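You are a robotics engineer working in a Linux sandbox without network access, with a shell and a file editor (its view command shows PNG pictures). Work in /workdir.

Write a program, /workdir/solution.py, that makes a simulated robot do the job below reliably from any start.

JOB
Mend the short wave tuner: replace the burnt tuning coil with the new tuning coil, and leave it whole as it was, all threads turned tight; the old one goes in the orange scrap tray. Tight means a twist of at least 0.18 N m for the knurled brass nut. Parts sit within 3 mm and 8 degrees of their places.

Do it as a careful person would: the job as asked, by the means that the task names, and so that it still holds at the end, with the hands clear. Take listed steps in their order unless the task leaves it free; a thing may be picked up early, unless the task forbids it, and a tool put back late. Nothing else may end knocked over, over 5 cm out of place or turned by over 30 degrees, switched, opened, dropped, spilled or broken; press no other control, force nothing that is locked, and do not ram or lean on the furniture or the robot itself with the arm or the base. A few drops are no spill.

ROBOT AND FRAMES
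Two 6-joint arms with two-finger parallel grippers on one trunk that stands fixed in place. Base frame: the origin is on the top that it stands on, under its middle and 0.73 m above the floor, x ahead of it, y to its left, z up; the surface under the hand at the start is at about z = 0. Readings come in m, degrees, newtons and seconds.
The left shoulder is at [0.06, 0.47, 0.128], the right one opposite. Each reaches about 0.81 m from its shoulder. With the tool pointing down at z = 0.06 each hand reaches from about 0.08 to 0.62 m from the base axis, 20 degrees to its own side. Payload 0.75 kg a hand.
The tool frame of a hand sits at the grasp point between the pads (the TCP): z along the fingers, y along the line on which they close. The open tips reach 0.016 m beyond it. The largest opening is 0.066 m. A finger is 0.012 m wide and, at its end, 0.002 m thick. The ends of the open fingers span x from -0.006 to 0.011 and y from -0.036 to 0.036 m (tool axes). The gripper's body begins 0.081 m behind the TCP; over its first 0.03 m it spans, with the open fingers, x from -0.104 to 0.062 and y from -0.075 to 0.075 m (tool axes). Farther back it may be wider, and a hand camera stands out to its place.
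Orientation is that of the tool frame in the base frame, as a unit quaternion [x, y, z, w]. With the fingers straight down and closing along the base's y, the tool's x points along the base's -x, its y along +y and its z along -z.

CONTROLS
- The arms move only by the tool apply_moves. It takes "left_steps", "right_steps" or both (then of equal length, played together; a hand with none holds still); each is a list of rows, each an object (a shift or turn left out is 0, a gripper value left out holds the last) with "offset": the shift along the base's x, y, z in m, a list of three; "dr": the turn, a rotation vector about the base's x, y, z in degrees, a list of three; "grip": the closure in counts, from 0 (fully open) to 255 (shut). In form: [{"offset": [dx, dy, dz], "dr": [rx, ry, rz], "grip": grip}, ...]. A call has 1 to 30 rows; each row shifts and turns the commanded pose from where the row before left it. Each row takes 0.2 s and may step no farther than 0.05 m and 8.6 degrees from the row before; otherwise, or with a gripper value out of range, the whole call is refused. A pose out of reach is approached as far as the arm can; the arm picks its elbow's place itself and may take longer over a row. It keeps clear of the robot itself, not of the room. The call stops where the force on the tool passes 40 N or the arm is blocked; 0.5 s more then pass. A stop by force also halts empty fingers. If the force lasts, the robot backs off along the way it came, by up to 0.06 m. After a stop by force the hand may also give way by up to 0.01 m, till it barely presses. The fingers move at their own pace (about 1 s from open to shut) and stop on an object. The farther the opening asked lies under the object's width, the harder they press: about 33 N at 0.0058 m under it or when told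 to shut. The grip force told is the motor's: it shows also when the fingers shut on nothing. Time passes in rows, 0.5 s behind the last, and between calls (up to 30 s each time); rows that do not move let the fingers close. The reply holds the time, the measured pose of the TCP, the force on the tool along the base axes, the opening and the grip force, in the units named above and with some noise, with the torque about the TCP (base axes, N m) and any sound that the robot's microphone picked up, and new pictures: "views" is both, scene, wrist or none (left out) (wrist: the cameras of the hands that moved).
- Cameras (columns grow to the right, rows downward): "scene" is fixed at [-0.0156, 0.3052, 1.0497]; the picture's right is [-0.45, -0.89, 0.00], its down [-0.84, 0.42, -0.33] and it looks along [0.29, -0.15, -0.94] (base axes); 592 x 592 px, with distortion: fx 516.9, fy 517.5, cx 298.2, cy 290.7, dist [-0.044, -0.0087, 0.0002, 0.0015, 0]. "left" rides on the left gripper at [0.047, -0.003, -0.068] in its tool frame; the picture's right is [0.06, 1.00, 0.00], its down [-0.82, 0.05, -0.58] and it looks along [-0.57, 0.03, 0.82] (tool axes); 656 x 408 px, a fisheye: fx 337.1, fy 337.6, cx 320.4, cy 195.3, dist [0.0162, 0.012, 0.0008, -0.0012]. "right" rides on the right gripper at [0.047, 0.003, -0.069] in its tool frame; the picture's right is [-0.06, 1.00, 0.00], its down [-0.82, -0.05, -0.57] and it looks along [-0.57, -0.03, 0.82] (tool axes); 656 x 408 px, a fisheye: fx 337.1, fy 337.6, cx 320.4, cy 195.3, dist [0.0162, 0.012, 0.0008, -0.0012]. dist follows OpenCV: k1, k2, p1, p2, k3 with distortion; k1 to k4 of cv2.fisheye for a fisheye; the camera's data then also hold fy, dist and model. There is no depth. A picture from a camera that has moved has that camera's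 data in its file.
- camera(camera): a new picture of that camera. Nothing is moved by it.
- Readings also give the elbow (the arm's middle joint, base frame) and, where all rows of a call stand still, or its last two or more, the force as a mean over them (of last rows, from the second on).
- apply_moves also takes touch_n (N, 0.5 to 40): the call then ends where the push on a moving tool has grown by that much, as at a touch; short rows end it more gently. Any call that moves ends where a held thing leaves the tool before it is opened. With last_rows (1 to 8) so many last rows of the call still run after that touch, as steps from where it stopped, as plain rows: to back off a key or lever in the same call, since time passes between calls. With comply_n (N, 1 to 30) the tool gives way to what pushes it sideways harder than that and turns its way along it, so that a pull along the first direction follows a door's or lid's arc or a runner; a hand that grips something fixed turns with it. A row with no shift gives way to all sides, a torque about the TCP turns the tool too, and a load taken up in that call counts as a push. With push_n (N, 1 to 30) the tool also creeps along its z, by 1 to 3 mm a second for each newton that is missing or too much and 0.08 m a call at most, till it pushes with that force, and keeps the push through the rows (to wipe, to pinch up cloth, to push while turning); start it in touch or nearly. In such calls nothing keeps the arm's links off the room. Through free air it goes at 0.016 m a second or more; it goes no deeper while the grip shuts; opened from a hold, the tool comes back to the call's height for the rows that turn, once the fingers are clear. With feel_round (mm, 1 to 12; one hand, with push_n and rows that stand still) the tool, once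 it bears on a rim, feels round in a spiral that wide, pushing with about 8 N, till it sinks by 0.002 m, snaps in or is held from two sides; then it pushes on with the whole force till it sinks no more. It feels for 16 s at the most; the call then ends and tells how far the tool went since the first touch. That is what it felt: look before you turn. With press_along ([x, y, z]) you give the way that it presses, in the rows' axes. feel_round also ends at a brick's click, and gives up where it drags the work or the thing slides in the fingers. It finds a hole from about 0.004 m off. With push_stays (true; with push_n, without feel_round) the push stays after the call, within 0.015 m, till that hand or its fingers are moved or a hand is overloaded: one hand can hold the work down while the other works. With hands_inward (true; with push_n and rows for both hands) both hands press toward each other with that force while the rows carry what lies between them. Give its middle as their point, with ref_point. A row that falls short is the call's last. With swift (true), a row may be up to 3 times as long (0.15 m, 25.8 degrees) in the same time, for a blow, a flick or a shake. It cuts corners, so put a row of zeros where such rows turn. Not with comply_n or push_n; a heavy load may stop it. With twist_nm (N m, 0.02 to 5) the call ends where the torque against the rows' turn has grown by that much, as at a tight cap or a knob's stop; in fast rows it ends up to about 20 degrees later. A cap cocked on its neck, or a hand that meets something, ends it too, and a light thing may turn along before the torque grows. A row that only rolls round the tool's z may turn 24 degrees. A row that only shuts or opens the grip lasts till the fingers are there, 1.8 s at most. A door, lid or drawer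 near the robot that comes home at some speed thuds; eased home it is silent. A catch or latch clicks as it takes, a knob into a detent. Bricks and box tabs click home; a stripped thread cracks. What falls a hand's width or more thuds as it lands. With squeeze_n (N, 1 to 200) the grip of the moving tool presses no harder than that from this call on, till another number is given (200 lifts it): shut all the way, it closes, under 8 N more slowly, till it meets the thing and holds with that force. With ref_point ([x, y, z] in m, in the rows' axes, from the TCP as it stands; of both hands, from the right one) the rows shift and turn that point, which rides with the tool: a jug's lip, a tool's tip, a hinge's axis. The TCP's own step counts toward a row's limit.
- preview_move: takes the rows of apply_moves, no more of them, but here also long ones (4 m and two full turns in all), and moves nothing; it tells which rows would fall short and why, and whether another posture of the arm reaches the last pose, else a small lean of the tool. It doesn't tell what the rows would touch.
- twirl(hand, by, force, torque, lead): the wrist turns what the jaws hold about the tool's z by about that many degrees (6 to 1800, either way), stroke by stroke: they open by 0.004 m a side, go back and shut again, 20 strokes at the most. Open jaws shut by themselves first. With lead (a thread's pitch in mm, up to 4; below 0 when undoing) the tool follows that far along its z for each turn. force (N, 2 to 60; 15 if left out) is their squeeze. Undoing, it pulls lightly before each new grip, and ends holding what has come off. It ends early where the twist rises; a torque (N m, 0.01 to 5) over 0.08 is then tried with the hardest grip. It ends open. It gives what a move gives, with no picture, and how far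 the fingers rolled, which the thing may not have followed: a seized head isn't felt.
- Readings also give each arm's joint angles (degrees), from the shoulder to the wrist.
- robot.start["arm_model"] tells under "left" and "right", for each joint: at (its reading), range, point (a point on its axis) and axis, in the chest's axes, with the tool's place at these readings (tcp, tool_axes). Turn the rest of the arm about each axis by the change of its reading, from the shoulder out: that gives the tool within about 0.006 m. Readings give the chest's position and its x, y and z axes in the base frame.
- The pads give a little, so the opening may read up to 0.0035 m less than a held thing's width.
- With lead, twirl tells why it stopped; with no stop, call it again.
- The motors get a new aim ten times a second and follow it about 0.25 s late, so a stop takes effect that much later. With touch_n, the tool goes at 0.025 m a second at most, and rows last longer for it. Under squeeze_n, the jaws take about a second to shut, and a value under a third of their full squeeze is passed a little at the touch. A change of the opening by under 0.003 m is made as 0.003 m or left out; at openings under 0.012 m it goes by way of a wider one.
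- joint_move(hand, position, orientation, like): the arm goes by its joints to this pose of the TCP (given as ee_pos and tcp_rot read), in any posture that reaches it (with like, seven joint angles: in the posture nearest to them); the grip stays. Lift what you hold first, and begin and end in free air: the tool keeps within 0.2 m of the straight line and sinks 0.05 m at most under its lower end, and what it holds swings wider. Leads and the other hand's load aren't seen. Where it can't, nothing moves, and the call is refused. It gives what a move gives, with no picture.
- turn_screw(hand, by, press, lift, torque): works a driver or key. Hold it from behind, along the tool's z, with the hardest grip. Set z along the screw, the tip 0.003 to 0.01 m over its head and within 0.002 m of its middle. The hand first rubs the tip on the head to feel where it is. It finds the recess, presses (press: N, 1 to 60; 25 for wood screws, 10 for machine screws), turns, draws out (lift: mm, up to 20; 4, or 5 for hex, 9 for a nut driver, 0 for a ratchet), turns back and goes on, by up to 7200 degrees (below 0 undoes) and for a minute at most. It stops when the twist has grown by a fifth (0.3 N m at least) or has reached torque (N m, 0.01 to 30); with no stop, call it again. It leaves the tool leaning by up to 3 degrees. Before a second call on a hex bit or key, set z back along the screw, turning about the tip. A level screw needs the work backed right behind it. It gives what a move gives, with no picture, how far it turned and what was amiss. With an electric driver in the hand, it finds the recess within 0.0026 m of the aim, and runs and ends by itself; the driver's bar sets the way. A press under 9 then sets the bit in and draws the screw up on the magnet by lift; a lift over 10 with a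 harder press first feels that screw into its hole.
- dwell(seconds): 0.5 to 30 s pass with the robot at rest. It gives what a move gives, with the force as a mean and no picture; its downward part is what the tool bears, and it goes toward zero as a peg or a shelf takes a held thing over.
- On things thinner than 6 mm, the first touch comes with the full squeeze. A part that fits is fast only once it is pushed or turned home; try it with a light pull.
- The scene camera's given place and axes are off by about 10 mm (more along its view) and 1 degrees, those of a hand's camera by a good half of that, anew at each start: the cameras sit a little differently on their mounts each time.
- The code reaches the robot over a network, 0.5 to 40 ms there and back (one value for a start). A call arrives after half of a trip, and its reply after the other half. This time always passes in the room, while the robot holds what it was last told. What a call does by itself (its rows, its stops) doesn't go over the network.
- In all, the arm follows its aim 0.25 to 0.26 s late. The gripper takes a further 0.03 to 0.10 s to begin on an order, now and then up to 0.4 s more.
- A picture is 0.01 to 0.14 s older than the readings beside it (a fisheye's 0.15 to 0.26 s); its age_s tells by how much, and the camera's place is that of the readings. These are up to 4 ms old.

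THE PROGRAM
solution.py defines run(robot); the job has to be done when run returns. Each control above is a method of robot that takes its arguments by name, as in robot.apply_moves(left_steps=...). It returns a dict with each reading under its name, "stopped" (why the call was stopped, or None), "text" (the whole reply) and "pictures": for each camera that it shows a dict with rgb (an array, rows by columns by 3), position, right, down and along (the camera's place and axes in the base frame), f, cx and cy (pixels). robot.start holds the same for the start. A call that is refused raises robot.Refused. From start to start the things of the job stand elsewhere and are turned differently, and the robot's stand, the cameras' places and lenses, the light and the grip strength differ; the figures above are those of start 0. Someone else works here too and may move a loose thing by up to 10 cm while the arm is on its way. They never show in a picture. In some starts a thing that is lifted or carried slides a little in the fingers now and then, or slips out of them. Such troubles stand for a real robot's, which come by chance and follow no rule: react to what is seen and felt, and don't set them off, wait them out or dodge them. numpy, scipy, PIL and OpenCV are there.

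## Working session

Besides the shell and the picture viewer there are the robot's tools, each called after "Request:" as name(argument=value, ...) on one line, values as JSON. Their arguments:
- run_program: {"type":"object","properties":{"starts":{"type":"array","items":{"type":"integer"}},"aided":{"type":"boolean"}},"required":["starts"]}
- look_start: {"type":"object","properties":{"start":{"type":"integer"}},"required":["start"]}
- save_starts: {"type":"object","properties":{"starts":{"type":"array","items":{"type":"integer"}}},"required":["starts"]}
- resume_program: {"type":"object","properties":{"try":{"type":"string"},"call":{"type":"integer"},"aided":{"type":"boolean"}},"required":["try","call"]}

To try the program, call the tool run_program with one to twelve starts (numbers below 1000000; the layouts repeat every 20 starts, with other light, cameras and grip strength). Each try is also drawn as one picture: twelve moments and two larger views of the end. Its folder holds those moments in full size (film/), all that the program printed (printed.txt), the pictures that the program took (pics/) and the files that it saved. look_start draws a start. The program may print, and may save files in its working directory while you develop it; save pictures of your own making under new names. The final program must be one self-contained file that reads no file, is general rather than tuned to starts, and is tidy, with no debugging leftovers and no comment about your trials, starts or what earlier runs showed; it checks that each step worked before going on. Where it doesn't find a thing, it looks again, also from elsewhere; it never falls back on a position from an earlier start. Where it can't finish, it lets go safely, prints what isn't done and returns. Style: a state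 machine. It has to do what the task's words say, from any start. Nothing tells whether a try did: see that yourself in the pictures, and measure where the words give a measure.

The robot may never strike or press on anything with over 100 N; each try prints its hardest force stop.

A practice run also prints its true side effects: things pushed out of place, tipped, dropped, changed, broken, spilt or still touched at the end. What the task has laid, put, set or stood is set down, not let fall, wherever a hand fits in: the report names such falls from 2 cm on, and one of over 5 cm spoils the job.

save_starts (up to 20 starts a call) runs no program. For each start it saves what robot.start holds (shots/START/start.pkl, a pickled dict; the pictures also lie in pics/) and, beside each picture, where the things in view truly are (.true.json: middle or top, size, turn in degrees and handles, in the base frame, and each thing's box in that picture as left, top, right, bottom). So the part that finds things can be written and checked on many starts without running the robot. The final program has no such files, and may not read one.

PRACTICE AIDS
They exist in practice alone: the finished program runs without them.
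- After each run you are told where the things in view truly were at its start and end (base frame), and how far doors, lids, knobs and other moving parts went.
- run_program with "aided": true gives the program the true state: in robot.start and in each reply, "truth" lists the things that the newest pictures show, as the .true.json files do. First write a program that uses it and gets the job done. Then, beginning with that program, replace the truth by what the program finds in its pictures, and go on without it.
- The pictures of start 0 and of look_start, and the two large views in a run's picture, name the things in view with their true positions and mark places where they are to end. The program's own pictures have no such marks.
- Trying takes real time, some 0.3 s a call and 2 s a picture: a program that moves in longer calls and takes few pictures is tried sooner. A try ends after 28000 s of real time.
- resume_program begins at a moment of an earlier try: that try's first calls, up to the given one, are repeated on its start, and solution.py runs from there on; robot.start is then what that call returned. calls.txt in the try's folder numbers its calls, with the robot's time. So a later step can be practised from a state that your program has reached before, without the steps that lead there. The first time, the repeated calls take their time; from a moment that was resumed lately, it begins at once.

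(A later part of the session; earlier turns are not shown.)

View /tmp/a.png

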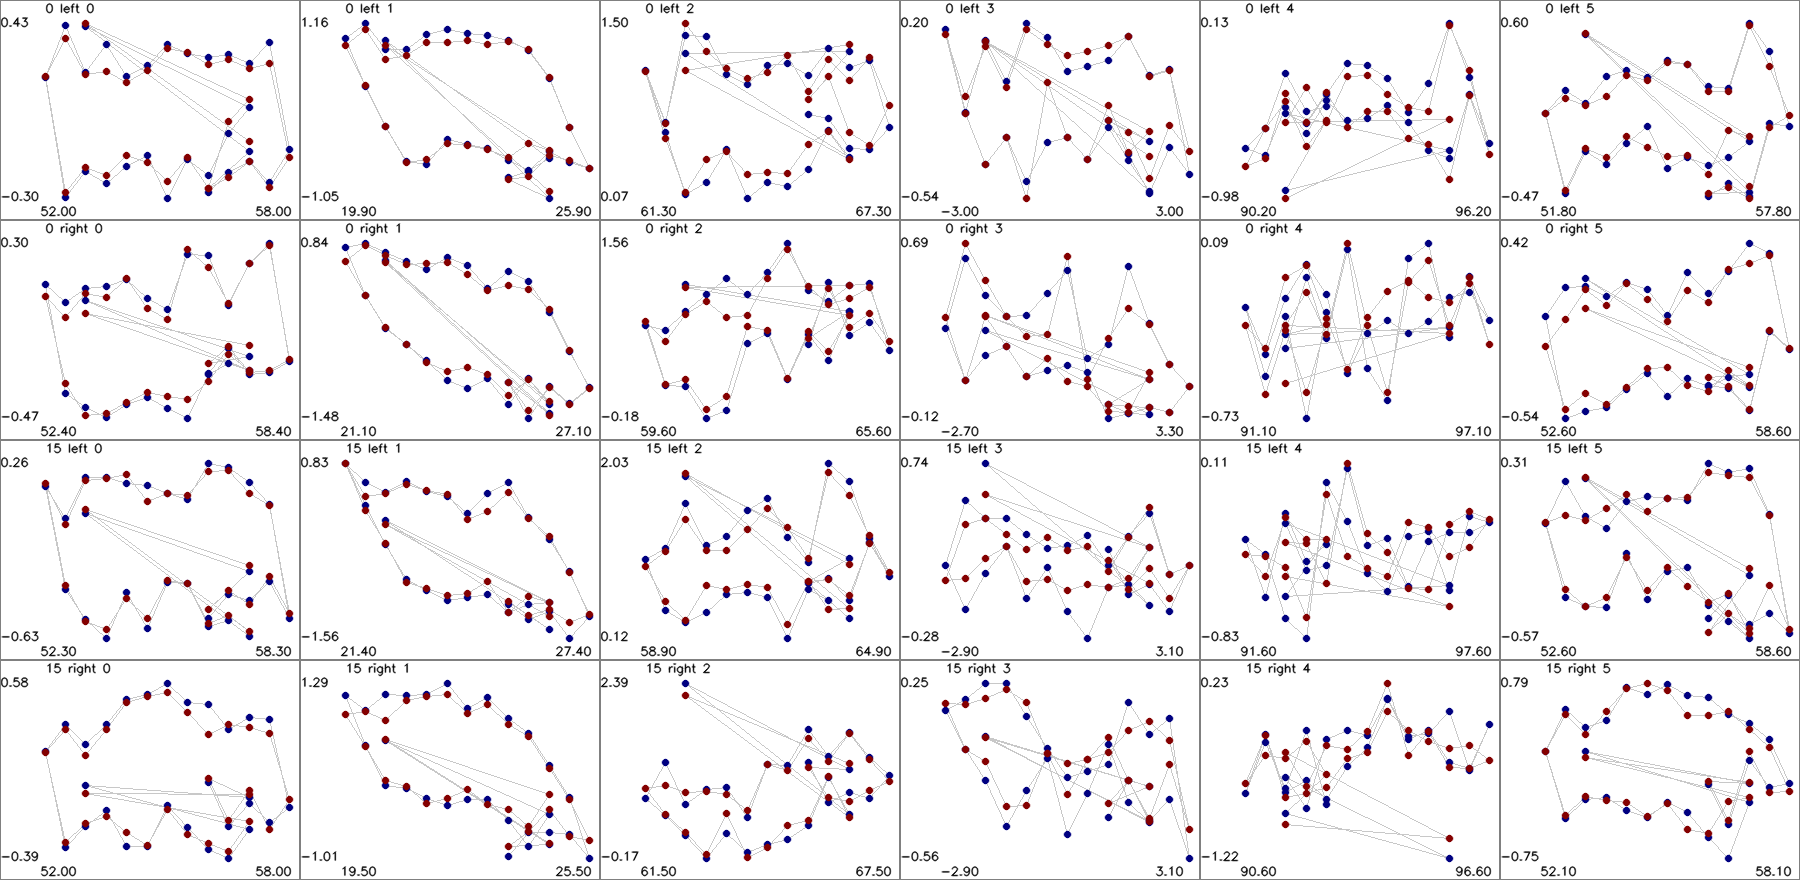

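```bash
cd /workdir && cat > dev/p1_geometry.py <<'E'
"""Mend the short wave tuner: change its burnt tuning coil for the new one.

The hand cameras measure everything against the tuner itself, which also tells
how far each arm truly is from its readings.  A state machine then takes off
the nut, the can and the burnt coil, and puts on the new coil, the can and the
nut.  Lengths are in metres, angles in radians unless a name says otherwise.
"""
from collections import namedtuple
from itertools import product

import cv2
import numpy as np
from scipy.ndimage import gaussian_filter1d
from scipy.spatial.transform import Rotation

MM = 0.001
DEG = np.pi / 180
X, Y, Z = np.eye(3)


class Trouble(Exception):
    """A step did not work out."""


# ---------------------------------------------------------------- geometry

def turn(vector):
    return cv2.Rodrigues(np.asarray(vector, float))[0]


def turn_of(matrix):
    return Rotation.from_matrix(matrix).as_rotvec()


def norm(v):
    return np.linalg.norm(v, axis=-1)


def unit(v):
    return v / np.maximum(norm(v), 1e-12)[..., None]


def cross(a, b):
    return a[..., [1, 2, 0]] * b[..., [2, 0, 1]] - a[..., [2, 0, 1]] * b[..., [1, 2, 0]]


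def heading(v):
    return np.arctan2(v[1], v[0])


def level(angle):
    return np.array([np.cos(angle), np.sin(angle), 0.0])


def wrap(angle, period=2 * np.pi):
    return (angle + period / 2) % period - period / 2


def swing(a, b):
    """The shortest turn that takes direction a to direction b."""
    axis = cross(a, b)
    return turn(unit(axis) * np.arctan2(norm(axis), a @ b))


class Pose:
    """A place and a turn; pose @ other chains poses or carries points."""

    def __init__(self, p=(0, 0, 0), R=np.eye(3)):
        self.p, self.R = np.array(p, float), R

    def __matmul__(self, other):
        if isinstance(other, Pose):
            return Pose(self.p + self.R @ other.p, self.R @ other.R)
        return np.asarray(other) @ self.R.T + self.p

    def __add__(self, shift):
        return Pose(self.p + shift, self.R)

    def __sub__(self, other):
        return np.r_[self.p - other.p, turn_of(self.R @ other.R.T)]

    def moved(self, change):
        return Pose(self.p + change[:3], turn(change[3:]) @ self.R)

    def inv(self):
        return Pose(-self.R.T @ self.p, self.R.T)

    @property
    def axis(self):
        return self.R[:, 2]


def upright(p, yaw=0.0):
    return Pose(p, turn(Z * yaw))


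def pointing(p, yaw, lean=0.0):
    """A tool pose, fingers down, whose camera looks to `yaw`; `lean` lifts the tips that way."""
    return Pose(p, turn(Z * yaw) @ turn(-Y * lean) @ np.diag([-1.0, 1.0, -1.0]))


def lever(arm):
    """How a small shift and turn about one point read at another point, `arm` away."""
    matrix = np.eye(6)
    matrix[:3, 3:] = cross(np.eye(3), arm).T
    return matrix


def spread(shift, angle):
    """Covariance of a pose from its standard deviations."""
    return np.diag(np.r_[np.broadcast_to(shift, 3), np.broadcast_to(angle, 3)] ** 2)


E
cat > dev/p2_arm.py <<'E'
# ---------------------------------------------------------------- the arms

JOINTS = [0, 1, 3, 4, 5, 6]
OPENING = 0.066
FRICTION_BAND = np.array([0.2, 0.55, 0.25, 0.08, 0.0, 0.2]) * DEG
# Joint zeros, shift of the arm's foot, give of shoulder and elbow, camera shift and turn.
ERROR_SIZES = np.r_[np.array([1.2, 1.0, 1.2, 3.0, 2.0, 3.0]) * DEG, [4 * MM] * 3, [0.005] * 2,
                    4 * MM, 4 * MM, 7 * MM, [0.4 * DEG] * 3]


class Arm:
    """Kinematics of one arm, with the errors of its readings as far as they are known."""

    def __init__(self, name, start):
        model, chest = start["arm_model"][name], np.array(start["chest position"])
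        self.name = name
        self.zero = np.array(model["at"])[JOINTS] * DEG
        self.limits = np.array(model["range"])[JOINTS] * DEG
        self.points = np.array(model["point"])[JOINTS] + chest
        self.axes = unit(np.array(model["axis"])[JOINTS])
        self.tcp = Pose(model["tcp"] + chest, Rotation.from_matrix(np.transpose(model["tool_axes"])).as_matrix())
        self.shoulder = self.points[1]
        self.errors = np.zeros(len(ERROR_SIZES))
        self.slack = np.zeros(6)
        self.load = None
        self.read(start)
        self.given_mount = self.chain(self.q)[0].inv() @ camera_pose(start["pictures"][name])

    def read(self, reply):
        key = self.name + "_"
        pose = Pose(reply[key + "ee_pos"], Rotation.from_quat(reply[key + "tcp_rot"]).as_matrix())
        coarse = np.array(reply[key + "joint angles"])[JOINTS] * DEG
        at, joints, axes = self.chain(coarse)
        weights = np.r_[[1 / (0.1 * MM)] * 3, [1 / (0.05 * DEG)] * 3]
        rows = self.jacobian(at.p, joints, axes) * weights[:, None]
        self.q = coarse + np.linalg.solve(rows.T @ rows + np.eye(6) / (0.04 * DEG) ** 2,
                                          rows.T @ (weights * (pose - at)))
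        self.width = reply[key + "gripper_width"]
        self.force = np.array(reply[key + "wrist_force"])
        self.torque = np.array(reply[key + "ft_torque"])

    def chain(self, q):
        """The tool's pose as read at joint angles q, with each joint's place and axis."""
        R, t, joints, axes = np.eye(3), np.zeros(3), [], []
        for point, axis, angle in zip(self.points, self.axes, q - self.zero):
            joints.append(R @ point + t)
            axes.append(R @ axis)
            R = R @ turn(axis * angle)
            t = joints[-1] - R @ point
        return Pose(t, R) @ self.tcp, np.array(joints), np.array(axes)

    @staticmethod
    def jacobian(point, joints, axes):
        return np.vstack([cross(axes, point - joints).T, axes.T])

    def true_chain(self, q):
        angles = q + self.errors[:6]
        angles[1:3] += self.errors[9:11] * (q - self.zero)[1:3]
        pose, joints, axes = self.chain(angles)
        return pose + self.errors[6:9], joints + self.errors[6:9], axes

    @property
    def tool(self):
        return self.true_chain(self.q)[0]

    @property
    def mount(self):
        return self.given_mount.moved(self.errors[11:])

    def sensitivity(self, q, point):
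        """How each error moves a pose at `point` that rides with the camera."""
        tool, joints, axes = self.true_chain(q)
        by_joint = self.jacobian(point, joints, axes)
        by_mount = lever(point - tool @ self.mount.p) @ np.kron(np.eye(2), tool.R)
        return np.hstack([by_joint, np.eye(6)[:, :3], (by_joint * (q - self.zero))[:, 1:3], by_mount])

    def solve(self, pose, seed):
        """Joint readings near `seed` that truly put the tool at `pose`, or None."""
        q = seed.copy()
        for _ in range(25):
            at, joints, axes = self.true_chain(q)
            miss = pose - at
            if np.abs(miss).max() < 2e-5:
                return q
            rows = self.jacobian(at.p, joints, axes)
            step = np.linalg.solve(rows.T @ rows + 1e-5 * np.eye(6), rows.T @ miss)
            q += step * min(1, 0.5 / np.abs(step).max())
        return None

    def posture(self, pose):
        """Joint readings for `pose` with the elbow up and the wrist bent down, or None."""
        wrist = pose @ (self.tcp.inv() @ self.points[4])
        if norm(wrist - self.shoulder) > norm(np.diff(self.points[[1, 2, 4]], axis=0)).sum():
            return None
        swung = wrap(heading(wrist - self.shoulder) - heading(self.points[4] - self.shoulder))
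        seed = np.array([self.zero[0] + swung * self.axes[0, 2], 0, 90 * DEG, 0, 70 * DEG, 0])
        at, _, axes = self.chain(seed)
        left = turn_of(swing(pose.axis, at.axis) @ pose.R @ at.R.T)
        seed[5] = left @ axes[5]
        q = self.solve(pose, seed)
        if q is not None:
            q[[3, 5]] = wrap(q[[3, 5]])
        return q

    def ease(self, q):
        """How far posture q is from joint limits, a stretched elbow and a straight wrist."""
        if q is None:
            return -np.inf
        return min((q - self.limits[:, 0]).min(), (self.limits[:, 1] - q).min(),
                   (q[2] - 30 * DEG) / 2, q[4] - 10 * DEG)


class Robot:
    """The robot's calls, with moves in true places and the joints' friction allowed for."""

    def __init__(self, link):
        self.link = link
        self.left, self.right = Arm("left", link.start), Arm("right", link.start)
        self.arms = (self.left, self.right)
        self.at_rest = True

    def other(self, arm):
        return self.right if arm is self.left else self.left

    def call(self, name, **arguments):
        reply = getattr(self.link, name)(**arguments)
        if "left_ee_pos" in reply:
            for arm in self.arms:
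                arm.read(reply)
        self.at_rest = name in ("dwell", "camera")
        return reply

    def picture(self, arm):
        if not self.at_rest:
            self.call("dwell", seconds=0.7)
        return self.call("camera", camera=arm.name)["pictures"][arm.name]

    def grip(self, arm, width, squeeze=None):
        counts = int(round(255 * (1 - np.clip(width / OPENING, 0, 1))))
        options = {} if squeeze is None else {"squeeze_n": squeeze}
        self.call("apply_moves", **{arm.name + "_steps": [{"grip": counts}]}, **options)

    def rows(self, arm, rows, **options):
        """Plays rows of shift and turn; gives the last reply."""
        before = arm.q
        steps = [{"offset": row[:3].tolist(), "dr": (row[3:] / DEG).tolist()} for row in rows]
        for first in range(0, len(steps), 30):
            reply = self.call("apply_moves", **{arm.name + "_steps": steps[first:first + 30]}, **options)
            if reply["stopped"]:
                break
        arm.slack = np.clip(arm.slack - (arm.q - before), -FRICTION_BAND, FRICTION_BAND)
        return reply

    def follow(self, arm, path, pace=0.03, **options):
        """Goes through the postures of `path`, at about `pace` metres a row."""
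        path = np.array([arm.q] + list(path))
        slack = arm.slack
        aims = [path[0]]
        for step, q in zip(np.diff(path, axis=0), path[1:]):
            slack = np.clip(slack - 6 * step, -FRICTION_BAND, FRICTION_BAND)
            aims.append(q + arm.slack - slack)
        aims = np.array(aims)
        poses = [arm.chain(q)[0] for q in aims]
        changes = np.array([b - a for a, b in zip(poses, poses[1:])])
        costs = np.max([norm(changes[:, :3]) / pace, norm(changes[:, 3:]) / min(7 * DEG, 5 * pace),
                        np.abs(np.diff(aims, axis=0)).max(1) / (7 * DEG)], axis=0)
        marks = np.r_[0, np.cumsum(costs + 1e-9)]
        speeds = np.ones(int(np.ceil(marks[-1])) + 2 * (marks[-1] > 1.5))
        speeds[[0, -1]] *= 0.4
        stops = np.r_[0, np.cumsum(speeds)] / speeds.sum() * marks[-1]
        poses = [arm.chain(np.array([np.interp(s, marks, column) for column in aims.T]))[0] for s in stops]
        before, lag = arm.q, arm.slack
        reply = self.rows(arm, [b - a for a, b in zip(poses, poses[1:])], **options)
        if not reply["stopped"] and np.abs(aims[-1] - before).max() < 2 * DEG:
            arm.slack = np.clip(lag + arm.q - aims[-1], -FRICTION_BAND, FRICTION_BAND)
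        return reply

    def line(self, arm, goal, start=None):
        """Postures along the straight line to the true pose `goal`, or None if out of reach."""
        q = arm.q if start is None else start
        here = arm.true_chain(q)[0]
        change = goal - here
        count = int(max(norm(change[:3]) / 0.01, norm(change[3:]) / (4 * DEG))) + 1
        path = []
        for k in range(1, count + 1):
            q = arm.solve(here.moved(change * k / count), q)
            if q is None or (q < arm.limits[:, 0]).any() or (q > arm.limits[:, 1]).any():
                return None
            path.append(q)
        return path

    def go(self, arm, goal, pace=0.02, **options):
        path = self.line(arm, goal)
        if path is None:
            raise Trouble(f"the {arm.name} hand cannot reach where it has to go")
        return self.follow(arm, path, pace, **options)

    def settle(self, arm, goal, within=0.7 * MM, point=np.zeros(3), tries=8):
        """Corrects the tool's pose until its `point` is across from where `goal` has it."""
        for _ in range(tries):
            miss = goal @ point - arm.tool @ point
            if norm(miss * [1, 1, 0.6]) < within and norm((goal - arm.tool)[3:]) < 0.5 * DEG + 8 * within:
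                return True
            self.go(arm, goal)
        return False


E
cat > dev/p3_vision.py <<'E'
# ---------------------------------------------------------------- pictures

BOARD_COLOUR = np.array([0.49, 0.645, 0.765], np.float32)
# A finger's outline from its far edge over the tip to its near edge; y counts from the pad.
FINGER = np.array([[-18.5, 4.74, -30], [-1.28, -0.14, 16.43], [8.83, 0.14, 17.11], [15.65, 18.3, -20]]) * MM

# Points on a thing's outline, the outline's direction, the way out of the thing, and a
# test of the colours inside and outside.
Edges = namedtuple("Edges", "points along outward test")
Fit = namedtuple("Fit", "pose information found share")


def camera_pose(picture):
    axes = np.transpose([picture["right"], picture["down"], picture["along"]])
    return Pose(picture["position"], Rotation.from_matrix(axes).as_matrix())


def blueness(colour):
    return (colour[..., 2] - colour[..., 0]) / (colour.sum(-1) + 0.05)


def brightness(colour):
    return colour.mean(-1)


def finger_outline(width, side):
    return (FINGER + Y * width / 2) * [1, side, 1]


class View:
    """A hand camera's picture, balanced by the board's blue, and the camera's pose."""

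    def __init__(self, picture, arm, gain=None):
        self.arm, self.q, self.width = arm, arm.q, arm.width
        self.focal = np.array([picture["f"], picture["fy"]])
        self.centre = np.array([picture["cx"], picture["cy"]])
        self.lens = np.r_[np.array(picture["dist"])[3::-1], 1]
        image = picture["rgb"].astype(np.float32) / 255
        self.size = np.array(image.shape[1::-1])
        self.gain = self.balance(image, gain)
        self.image = image * self.gain
        self.place()

    @staticmethod
    def balance(image, before):
        colours = cv2.blur(image, (5, 5))[::3, ::3].reshape(-1, 3)
        blue = blueness(colours)
        least = max(0.05, 0.6 * np.percentile(blue, 95))
        board = colours[(blue > least) & (brightness(colours) > 0.25)]
        if before is not None and len(board) < 0.06 * len(colours):
            return before
        return BOARD_COLOUR / np.median(board, 0) if len(board) else np.ones(3, np.float32)

    def place(self):
        """Takes the camera's pose, and what the fingers hide, from the arm's calibration."""
        self.tool = self.arm.true_chain(self.q)[0]
        self.pose = self.tool @ self.arm.mount
        self.fingers = np.zeros(self.size[::-1], np.uint8)
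        for side in (1, -1):
            far, tip, near, back = self.tool @ finger_outline(self.width, side)
            shares = np.linspace(0, 1, 12)[:, None]
            rim = self.project(np.vstack([tip + (far - tip) * 1.8 * shares[::-1], near + (back - near) * 1.75 * shares]))
            outer = 2 * self.size[0] * np.sign(rim[-1, 0] - rim[12, 0])
            rim = np.vstack([rim, rim[-1] + [outer, 0], rim[-1] + [outer, 2000], rim[0] + [0, 2000]])
            cv2.fillPoly(self.fingers, [rim.round().astype(np.int32)], 1)
        self.fingers = cv2.dilate(self.fingers, np.ones((7, 7), np.uint8))

    def project(self, points):
        local = (points - self.pose.p) @ self.pose.R
        off_axis = norm(local[..., :2]) + 1e-12
        angle = np.arctan2(off_axis, local[..., 2])
        radius = angle * np.polyval(self.lens, np.minimum(angle, 1.6) ** 2)
        return local[..., :2] * (radius / off_axis)[..., None] * self.focal + self.centre

    def rays(self, pixels):
        flat = (pixels - self.centre) / self.focal
        radius = angle = norm(flat) + 1e-12
        for _ in range(6):
            angle = radius / np.polyval(self.lens, angle ** 2)
        local = np.concatenate([flat * (np.sin(angle) / radius)[..., None], np.cos(angle)[..., None]], -1)
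        return local @ self.pose.R.T

    def at_height(self, pixels, z):
        rays = self.rays(pixels)
        return self.pose.p + rays * ((z - self.pose.p[2]) / np.minimum(rays[..., 2], -0.02))[..., None]

    def shows(self, pixels, fingers_hide=True):
        inside = ((pixels > 3) & (pixels < self.size - 4)).all(-1)
        if fingers_hide:
            index = np.clip(pixels, 0, self.size - 1).astype(int)
            inside &= self.fingers[index[..., 1], index[..., 0]] == 0
        return inside

    def colours(self, pixels):
        flat = np.asarray(pixels, np.float32).reshape(len(pixels), -1, 2)
        sampled = cv2.remap(self.image, flat, None, cv2.INTER_LINEAR, borderMode=cv2.BORDER_REPLICATE)
        return sampled.reshape(pixels.shape[:-1] + (3,))

    def crossings(self, pixels, normals, reach, test):
        """Offsets along the normals at which edges pass `test`; infinite where there is none."""
        offsets = np.arange(-reach - 3, reach + 3.01, 0.5)
        lines = pixels[:, None] + offsets[:, None] * normals[:, None]
        aside = 1.2 * (normals[:, ::-1] * [1, -1])[:, None]
        colours = (self.colours(lines - aside) + self.colours(lines) + self.colours(lines + aside)) / 3
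        slope = norm(gaussian_filter1d(colours, 1.5, axis=1, order=1))
        before, after = np.roll(slope, 1, 1), np.roll(slope, -1, 1)
        peaks = (slope >= before) & (slope > after) & (slope > 0.008) & (np.abs(offsets) <= reach)
        peaks &= slope > 0.6 * cv2.dilate(slope, np.ones((1, 11), np.uint8))
        peaks &= test(np.roll(colours, 5, 1), np.roll(colours, -5, 1))
        finer = 0.25 * (before - after) / np.minimum(before - 2 * slope + after, -1e-9)
        return np.where(peaks, offsets + finer, np.inf)


def measure(view, outline, pose, reach, fingers_hide):
    """For each point of the outline in sight: how a move of the thing shifts it, and the edges near it."""
    rows, offsets = [np.zeros((0, 6))], [np.zeros((0, int(4 * reach) + 13))]
    for edges in outline(pose.inv() @ view.pose.p):
        points = pose @ edges.points
        pixels = view.project(points)
        seen = view.shows(pixels, fingers_hide)
        if not seen.any():
            continue
        points, pixels = points[seen], pixels[seen]
        slopes = np.stack([view.project(points + 1e-5 * e) - pixels for e in np.eye(3)], -1) / 1e-5
        along, outward = (np.einsum("nij,nj->ni", slopes, v[seen] @ pose.R.T) for v in (edges.along, edges.outward))
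        normals = unit(along[:, ::-1] * [1, -1])
        normals *= np.sign((normals * outward).sum(1))[:, None]
        pull = np.einsum("ni,nij->nj", normals, slopes)
        rows.append(np.hstack([pull, cross(points - pose.p, pull)]))
        offsets.append(view.crossings(pixels, normals, reach, edges.test))
    return np.vstack(rows), np.vstack(offsets)


def fit(views, outline, guess, doubt, reach, fingers_hide=True):
    """The pose near `guess` (covariance `doubt`) at which an outline lies on the pictures' edges."""
    pose, prior = guess, np.linalg.inv(doubt)
    for reach in [r for r in (48, 32, 20, 12, 7, 4) if r <= reach] + [3, 3]:
        measured = [measure(view, outline, pose, reach, fingers_hide) for view in views]
        rows, offsets = (np.vstack(part) for part in zip(*measured))
        change, noise = np.zeros(6), max(0.6, reach / 6)
        for scale in np.geomspace(reach * 0.7, max(0.8, reach / 5), 6):
            misses = offsets - (rows @ change)[:, None]
            misses = np.clip(misses[np.arange(len(rows)), np.abs(misses).argmin(1)], -1e3, 1e3)
            weights = 1 / (1 + (misses / scale) ** 2) ** 2 / noise ** 2
            information = rows.T @ (rows * weights[:, None])
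            change += np.linalg.solve(information + prior,
                                      rows.T @ (weights * misses) - prior @ (pose - guess + change))
        pose = pose.moved(change)
    found = int((np.abs(misses) < 1.2).sum())
    return Fit(pose, information, found, found / max(len(rows), 1))


def segment(a, b, outward, test, step=4 * MM):
    count = max(2, int(norm(b - a) / step))
    points = a + (np.arange(count)[:, None] + 0.5) / count * (b - a)
    return Edges(points, np.tile(unit(b - a), (count, 1)), np.tile(outward, (count, 1)), test)


def ring(radius, z, test, count=48):
    angles = np.arange(count) * 2 * np.pi / count
    outward = np.stack([np.cos(angles), np.sin(angles), 0 * angles], 1)
    return Edges(radius * outward + Z * z, cross(Z, outward), outward, test)


def only(edges, keep):
    return Edges(edges.points[keep], edges.along[keep], edges.outward[keep], edges.test)


def half_ring(eye, radius, z, test, near, count=48):
    """The half of a cylinder's rim that faces the eye, or the other half."""
    edges = ring(radius, z, test, count)
    facing = (unit(eye[:2] - edges.points[:, :2]) * edges.outward[:, :2]).sum(1)
    return only(edges, facing > 0.12 if near else facing < -0.12)


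def flanks(eye, radius, low, high, test, step=2 * MM):
    """The two straight sides of a cylinder round the z axis."""
    if norm(eye[:2]) < 1.05 * radius:
        return []
    aside = np.arccos(radius / norm(eye[:2]))
    outwards = [level(heading(eye) + side * aside) for side in (1, -1)]
    return [segment(radius * o + Z * low, radius * o + Z * high, o, test, step) for o in outwards]


def box_outline(eye, low, high, rounding, test):
    """The silhouette of a box with rounded edges."""
    low, high, edges = low + rounding, high - rounding, []
    for k, s, t in product(range(3), (-1, 1), (-1, 1)):
        i, j = (k + 1) % 3, (k + 2) % 3
        a = low.copy()
        a[i], a[j] = (high if s > 0 else low)[i], (high if t > 0 else low)[j]
        sight = eye - a
        if (sight[i] * s > rounding) != (sight[j] * t > rounding):
            along = np.eye(3)[k]
            outward = unit(cross(along, sight))
            outward *= np.sign(outward[i] * s + outward[j] * t)
            a += rounding * outward
            edges.append(segment(a, a + along * (high - low), outward, test))
    return edges


def behind_cylinder(eye, points, radius, low, high):
    """Which points a cylinder round the z axis hides from the eye."""
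    sight = points - eye
    shares = np.sort((np.array([low, high]) - eye[2]) / np.where(sight[:, 2:] == 0, 1e-9, sight[:, 2:]), 1)
    first, last = np.maximum(shares[:, 0], 0), np.minimum(shares[:, 1], 1)
    closest = np.clip(-(sight[:, :2] @ eye[:2]) / ((sight[:, :2] ** 2).sum(1) + 1e-12), first, last)
    return (first < last) & (norm(eye[:2] + closest[:, None] * sight[:, :2]) < radius)


E
```

```text
(no output)
```

```bash
cd /workdir; ls -la . dev runs; cat dev/p1_geometry.py
```

```text
.:
total 36
drwxr-xr-x  7 agent agent 4096 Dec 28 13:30 .
drwxr-xr-x 22 root  root  4096 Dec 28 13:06 ..
drwxr-xr-x  2 agent agent 4096 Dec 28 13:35 dev
drwxr-xr-x  2 agent agent 4096 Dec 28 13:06 pics
drwxr-xr-x 11 agent agent 4096 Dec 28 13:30 runs
drwxr-xr-x 22 agent agent 4096 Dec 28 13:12 shots
-rw-r--r--  1 agent agent 4030 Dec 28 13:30 solution.py
drwxr-xr-x  3 agent agent 4096 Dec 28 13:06 start0

dev:
total 72
drwxr-xr-x 2 agent agent  4096 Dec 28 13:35 .
drwxr-xr-x 7 agent agent  4096 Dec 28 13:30 ..
-rw-r--r-- 1 agent agent  1417 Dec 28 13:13 base0.py
-rw-r--r-- 1 agent agent  1616 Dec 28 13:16 base1.py
-rw-r--r-- 1 agent agent  3232 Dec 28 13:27 fit_finger.py
-rw-r--r-- 1 agent agent  3141 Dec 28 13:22 fit_tuner.py
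-rw-r--r-- 1 agent agent  1633 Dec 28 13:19 kin.py
-rw-r--r-- 1 agent agent   808 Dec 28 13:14 mont.py
-rw-r--r-- 1 agent agent  2962 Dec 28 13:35 p1_geometry.py
-rw-r--r-- 1 agent agent  9429 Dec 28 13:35 p2_arm.py
-rw-r--r-- 1 agent agent 10222 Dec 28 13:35 p3_vision.py
-rw-r--r-- 1 agent agent   890 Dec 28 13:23 plot.py
-rw-r--r-- 1 agent agent  4252 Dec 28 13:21 vis0.py

runs:
total 44
drwxr-xr-x 11 agent agent 4096 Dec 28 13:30 .
drwxr-xr-x  7 agent agent 4096 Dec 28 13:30 ..
drwxr-xr-x  4 agent agent 4096 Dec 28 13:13 002_start0
drwxr-xr-x  4 agent agent 4096 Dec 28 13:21 003_start0
drwxr-xr-x  4 agent agent 4096 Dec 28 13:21 003_start15
drwxr-xr-x  4 agent agent 4096 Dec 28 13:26 004_start0
drwxr-xr-x  4 agent agent 4096 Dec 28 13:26 004_start15
drwxr-xr-x  4 agent agent 4096 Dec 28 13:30 005_start0
drwxr-xr-x  4 agent agent 4096 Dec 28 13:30 005_start15
drwxr-xr-x  4 agent agent 4096 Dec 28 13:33 006_start0
drwxr-xr-x  4 agent agent 4096 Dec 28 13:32 006_start15
"""Mend the short wave tuner: change its burnt tuning coil for the new one.

The hand cameras measure everything against the tuner itself, which also tells
how far each arm truly is from its readings.  A state machine then takes off
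the nut, the can and the burnt coil, and puts on the new coil, the can and the
nut.  Lengths are in metres, angles in radians unless a name says otherwise.
"""
from collections import namedtuple
from itertools import product

import cv2
import numpy as np
from scipy.ndimage import gaussian_filter1d
from scipy.spatial.transform import Rotation

MM = 0.001
DEG = np.pi / 180
X, Y, Z = np.eye(3)


class Trouble(Exception):
    """A step did not work out."""


# ---------------------------------------------------------------- geometry

def turn(vector):
    return cv2.Rodrigues(np.asarray(vector, float))[0]


def turn_of(matrix):
    return Rotation.from_matrix(matrix).as_rotvec()


def norm(v):
    return np.linalg.norm(v, axis=-1)


def unit(v):
    return v / np.maximum(norm(v), 1e-12)[..., None]


def cross(a, b):
    return a[..., [1, 2, 0]] * b[..., [2, 0, 1]] - a[..., [2, 0, 1]] * b[..., [1, 2, 0]]


def heading(v):
    return np.arctan2(v[1], v[0])


def level(angle):
    return np.array([np.cos(angle), np.sin(angle), 0.0])


def wrap(angle, period=2 * np.pi):
    return (angle + period / 2) % period - period / 2


def swing(a, b):
    """The shortest turn that takes direction a to direction b."""
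    axis = cross(a, b)
    return turn(unit(axis) * np.arctan2(norm(axis), a @ b))


class Pose:
    """A place and a turn; pose @ other chains poses or carries points."""

    def __init__(self, p=(0, 0, 0), R=np.eye(3)):
        self.p, self.R = np.array(p, float), R

    def __matmul__(self, other):
        if isinstance(other, Pose):
            return Pose(self.p + self.R @ other.p, self.R @ other.R)
        return np.asarray(other) @ self.R.T + self.p

    def __add__(self, shift):
        return Pose(self.p + shift, self.R)

    def __sub__(self, other):
        return np.r_[self.p - other.p, turn_of(self.R @ other.R.T)]

    def moved(self, change):
        return Pose(self.p + change[:3], turn(change[3:]) @ self.R)

    def inv(self):
        return Pose(-self.R.T @ self.p, self.R.T)

    @property
    def axis(self):
        return self.R[:, 2]


def upright(p, yaw=0.0):
    return Pose(p, turn(Z * yaw))


def pointing(p, yaw, lean=0.0):
    """A tool pose, fingers down, whose camera looks to `yaw`; `lean` lifts the tips that way."""
    return Pose(p, turn(Z * yaw) @ turn(-Y * lean) @ np.diag([-1.0, 1.0, -1.0]))


def lever(arm):
    """How a small shift and turn about one point read at another point, `arm` away."""
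    matrix = np.eye(6)
    matrix[:3, 3:] = cross(np.eye(3), arm).T
    return matrix


def spread(shift, angle):
    """Covariance of a pose from its standard deviations."""
    return np.diag(np.r_[np.broadcast_to(shift, 3), np.broadcast_to(angle, 3)] ** 2)
```

```bash
cd /workdir; cat dev/p2_arm.py
```

```text
# ---------------------------------------------------------------- the arms

JOINTS = [0, 1, 3, 4, 5, 6]
OPENING = 0.066
FRICTION_BAND = np.array([0.2, 0.55, 0.25, 0.08, 0.0, 0.2]) * DEG
# Joint zeros, shift of the arm's foot, give of shoulder and elbow, camera shift and turn.
ERROR_SIZES = np.r_[np.array([1.2, 1.0, 1.2, 3.0, 2.0, 3.0]) * DEG, [4 * MM] * 3, [0.005] * 2,
                    4 * MM, 4 * MM, 7 * MM, [0.4 * DEG] * 3]


class Arm:
    """Kinematics of one arm, with the errors of its readings as far as they are known."""

    def __init__(self, name, start):
        model, chest = start["arm_model"][name], np.array(start["chest position"])
        self.name = name
        self.zero = np.array(model["at"])[JOINTS] * DEG
        self.limits = np.array(model["range"])[JOINTS] * DEG
        self.points = np.array(model["point"])[JOINTS] + chest
        self.axes = unit(np.array(model["axis"])[JOINTS])
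        self.tcp = Pose(model["tcp"] + chest, Rotation.from_matrix(np.transpose(model["tool_axes"])).as_matrix())
        self.shoulder = self.points[1]
        self.errors = np.zeros(len(ERROR_SIZES))
        self.slack = np.zeros(6)
        self.load = None
        self.read(start)
        self.given_mount = self.chain(self.q)[0].inv() @ camera_pose(start["pictures"][name])

    def read(self, reply):
        key = self.name + "_"
        pose = Pose(reply[key + "ee_pos"], Rotation.from_quat(reply[key + "tcp_rot"]).as_matrix())
        coarse = np.array(reply[key + "joint angles"])[JOINTS] * DEG
        at, joints, axes = self.chain(coarse)
        weights = np.r_[[1 / (0.1 * MM)] * 3, [1 / (0.05 * DEG)] * 3]
        rows = self.jacobian(at.p, joints, axes) * weights[:, None]
        self.q = coarse + np.linalg.solve(rows.T @ rows + np.eye(6) / (0.04 * DEG) ** 2,
                                          rows.T @ (weights * (pose - at)))
        self.width = reply[key + "gripper_width"]
        self.force = np.array(reply[key + "wrist_force"])
        self.torque = np.array(reply[key + "ft_torque"])

    def chain(self, q):
        """The tool's pose as read at joint angles q, with each joint's place and axis."""
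        R, t, joints, axes = np.eye(3), np.zeros(3), [], []
        for point, axis, angle in zip(self.points, self.axes, q - self.zero):
            joints.append(R @ point + t)
            axes.append(R @ axis)
            R = R @ turn(axis * angle)
            t = joints[-1] - R @ point
        return Pose(t, R) @ self.tcp, np.array(joints), np.array(axes)

    @staticmethod
    def jacobian(point, joints, axes):
        return np.vstack([cross(axes, point - joints).T, axes.T])

    def true_chain(self, q):
        angles = q + self.errors[:6]
        angles[1:3] += self.errors[9:11] * (q - self.zero)[1:3]
        pose, joints, axes = self.chain(angles)
        return pose + self.errors[6:9], joints + self.errors[6:9], axes

    @property
    def tool(self):
        return self.true_chain(self.q)[0]

    @property
    def mount(self):
        return self.given_mount.moved(self.errors[11:])

    def sensitivity(self, q, point):
        """How each error moves a pose at `point` that rides with the camera."""
        tool, joints, axes = self.true_chain(q)
        by_joint = self.jacobian(point, joints, axes)
        by_mount = lever(point - tool @ self.mount.p) @ np.kron(np.eye(2), tool.R)
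        return np.hstack([by_joint, np.eye(6)[:, :3], (by_joint * (q - self.zero))[:, 1:3], by_mount])

    def solve(self, pose, seed):
        """Joint readings near `seed` that truly put the tool at `pose`, or None."""
        q = seed.copy()
        for _ in range(25):
            at, joints, axes = self.true_chain(q)
            miss = pose - at
            if np.abs(miss).max() < 2e-5:
                return q
            rows = self.jacobian(at.p, joints, axes)
            step = np.linalg.solve(rows.T @ rows + 1e-5 * np.eye(6), rows.T @ miss)
            q += step * min(1, 0.5 / np.abs(step).max())
        return None

    def posture(self, pose):
        """Joint readings for `pose` with the elbow up and the wrist bent down, or None."""
        wrist = pose @ (self.tcp.inv() @ self.points[4])
        if norm(wrist - self.shoulder) > norm(np.diff(self.points[[1, 2, 4]], axis=0)).sum():
            return None
        swung = wrap(heading(wrist - self.shoulder) - heading(self.points[4] - self.shoulder))
        seed = np.array([self.zero[0] + swung * self.axes[0, 2], 0, 90 * DEG, 0, 70 * DEG, 0])
        at, _, axes = self.chain(seed)
        left = turn_of(swing(pose.axis, at.axis) @ pose.R @ at.R.T)
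        seed[5] = left @ axes[5]
        q = self.solve(pose, seed)
        if q is not None:
            q[[3, 5]] = wrap(q[[3, 5]])
        return q

    def ease(self, q):
        """How far posture q is from joint limits, a stretched elbow and a straight wrist."""
        if q is None:
            return -np.inf
        return min((q - self.limits[:, 0]).min(), (self.limits[:, 1] - q).min(),
                   (q[2] - 30 * DEG) / 2, q[4] - 10 * DEG)


class Robot:
    """The robot's calls, with moves in true places and the joints' friction allowed for."""

    def __init__(self, link):
        self.link = link
        self.left, self.right = Arm("left", link.start), Arm("right", link.start)
        self.arms = (self.left, self.right)
        self.at_rest = True

    def other(self, arm):
        return self.right if arm is self.left else self.left

    def call(self, name, **arguments):
        reply = getattr(self.link, name)(**arguments)
        if "left_ee_pos" in reply:
            for arm in self.arms:
                arm.read(reply)
        self.at_rest = name in ("dwell", "camera")
        return reply

    def picture(self, arm):
        if not self.at_rest:
            self.call("dwell", seconds=0.7)
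        return self.call("camera", camera=arm.name)["pictures"][arm.name]

    def grip(self, arm, width, squeeze=None):
        counts = int(round(255 * (1 - np.clip(width / OPENING, 0, 1))))
        options = {} if squeeze is None else {"squeeze_n": squeeze}
        self.call("apply_moves", **{arm.name + "_steps": [{"grip": counts}]}, **options)

    def rows(self, arm, rows, **options):
        """Plays rows of shift and turn; gives the last reply."""
        before = arm.q
        steps = [{"offset": row[:3].tolist(), "dr": (row[3:] / DEG).tolist()} for row in rows]
        for first in range(0, len(steps), 30):
            reply = self.call("apply_moves", **{arm.name + "_steps": steps[first:first + 30]}, **options)
            if reply["stopped"]:
                break
        arm.slack = np.clip(arm.slack - (arm.q - before), -FRICTION_BAND, FRICTION_BAND)
        return reply

    def follow(self, arm, path, pace=0.03, **options):
        """Goes through the postures of `path`, at about `pace` metres a row."""
        path = np.array([arm.q] + list(path))
        slack = arm.slack
        aims = [path[0]]
        for step, q in zip(np.diff(path, axis=0), path[1:]):
            slack = np.clip(slack - 6 * step, -FRICTION_BAND, FRICTION_BAND)
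            aims.append(q + arm.slack - slack)
        aims = np.array(aims)
        poses = [arm.chain(q)[0] for q in aims]
        changes = np.array([b - a for a, b in zip(poses, poses[1:])])
        costs = np.max([norm(changes[:, :3]) / pace, norm(changes[:, 3:]) / min(7 * DEG, 5 * pace),
                        np.abs(np.diff(aims, axis=0)).max(1) / (7 * DEG)], axis=0)
        marks = np.r_[0, np.cumsum(costs + 1e-9)]
        speeds = np.ones(int(np.ceil(marks[-1])) + 2 * (marks[-1] > 1.5))
        speeds[[0, -1]] *= 0.4
        stops = np.r_[0, np.cumsum(speeds)] / speeds.sum() * marks[-1]
        poses = [arm.chain(np.array([np.interp(s, marks, column) for column in aims.T]))[0] for s in stops]
        before, lag = arm.q, arm.slack
        reply = self.rows(arm, [b - a for a, b in zip(poses, poses[1:])], **options)
        if not reply["stopped"] and np.abs(aims[-1] - before).max() < 2 * DEG:
            arm.slack = np.clip(lag + arm.q - aims[-1], -FRICTION_BAND, FRICTION_BAND)
        return reply

    def line(self, arm, goal, start=None):
        """Postures along the straight line to the true pose `goal`, or None if out of reach."""
        q = arm.q if start is None else start
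        here = arm.true_chain(q)[0]
        change = goal - here
        count = int(max(norm(change[:3]) / 0.01, norm(change[3:]) / (4 * DEG))) + 1
        path = []
        for k in range(1, count + 1):
            q = arm.solve(here.moved(change * k / count), q)
            if q is None or (q < arm.limits[:, 0]).any() or (q > arm.limits[:, 1]).any():
                return None
            path.append(q)
        return path

    def go(self, arm, goal, pace=0.02, **options):
        path = self.line(arm, goal)
        if path is None:
            raise Trouble(f"the {arm.name} hand cannot reach where it has to go")
        return self.follow(arm, path, pace, **options)

    def settle(self, arm, goal, within=0.7 * MM, point=np.zeros(3), tries=8):
        """Corrects the tool's pose until its `point` is across from where `goal` has it."""
        for _ in range(tries):
            miss = goal @ point - arm.tool @ point
            if norm(miss * [1, 1, 0.6]) < within and norm((goal - arm.tool)[3:]) < 0.5 * DEG + 8 * within:
                return True
            self.go(arm, goal)
        return False
```

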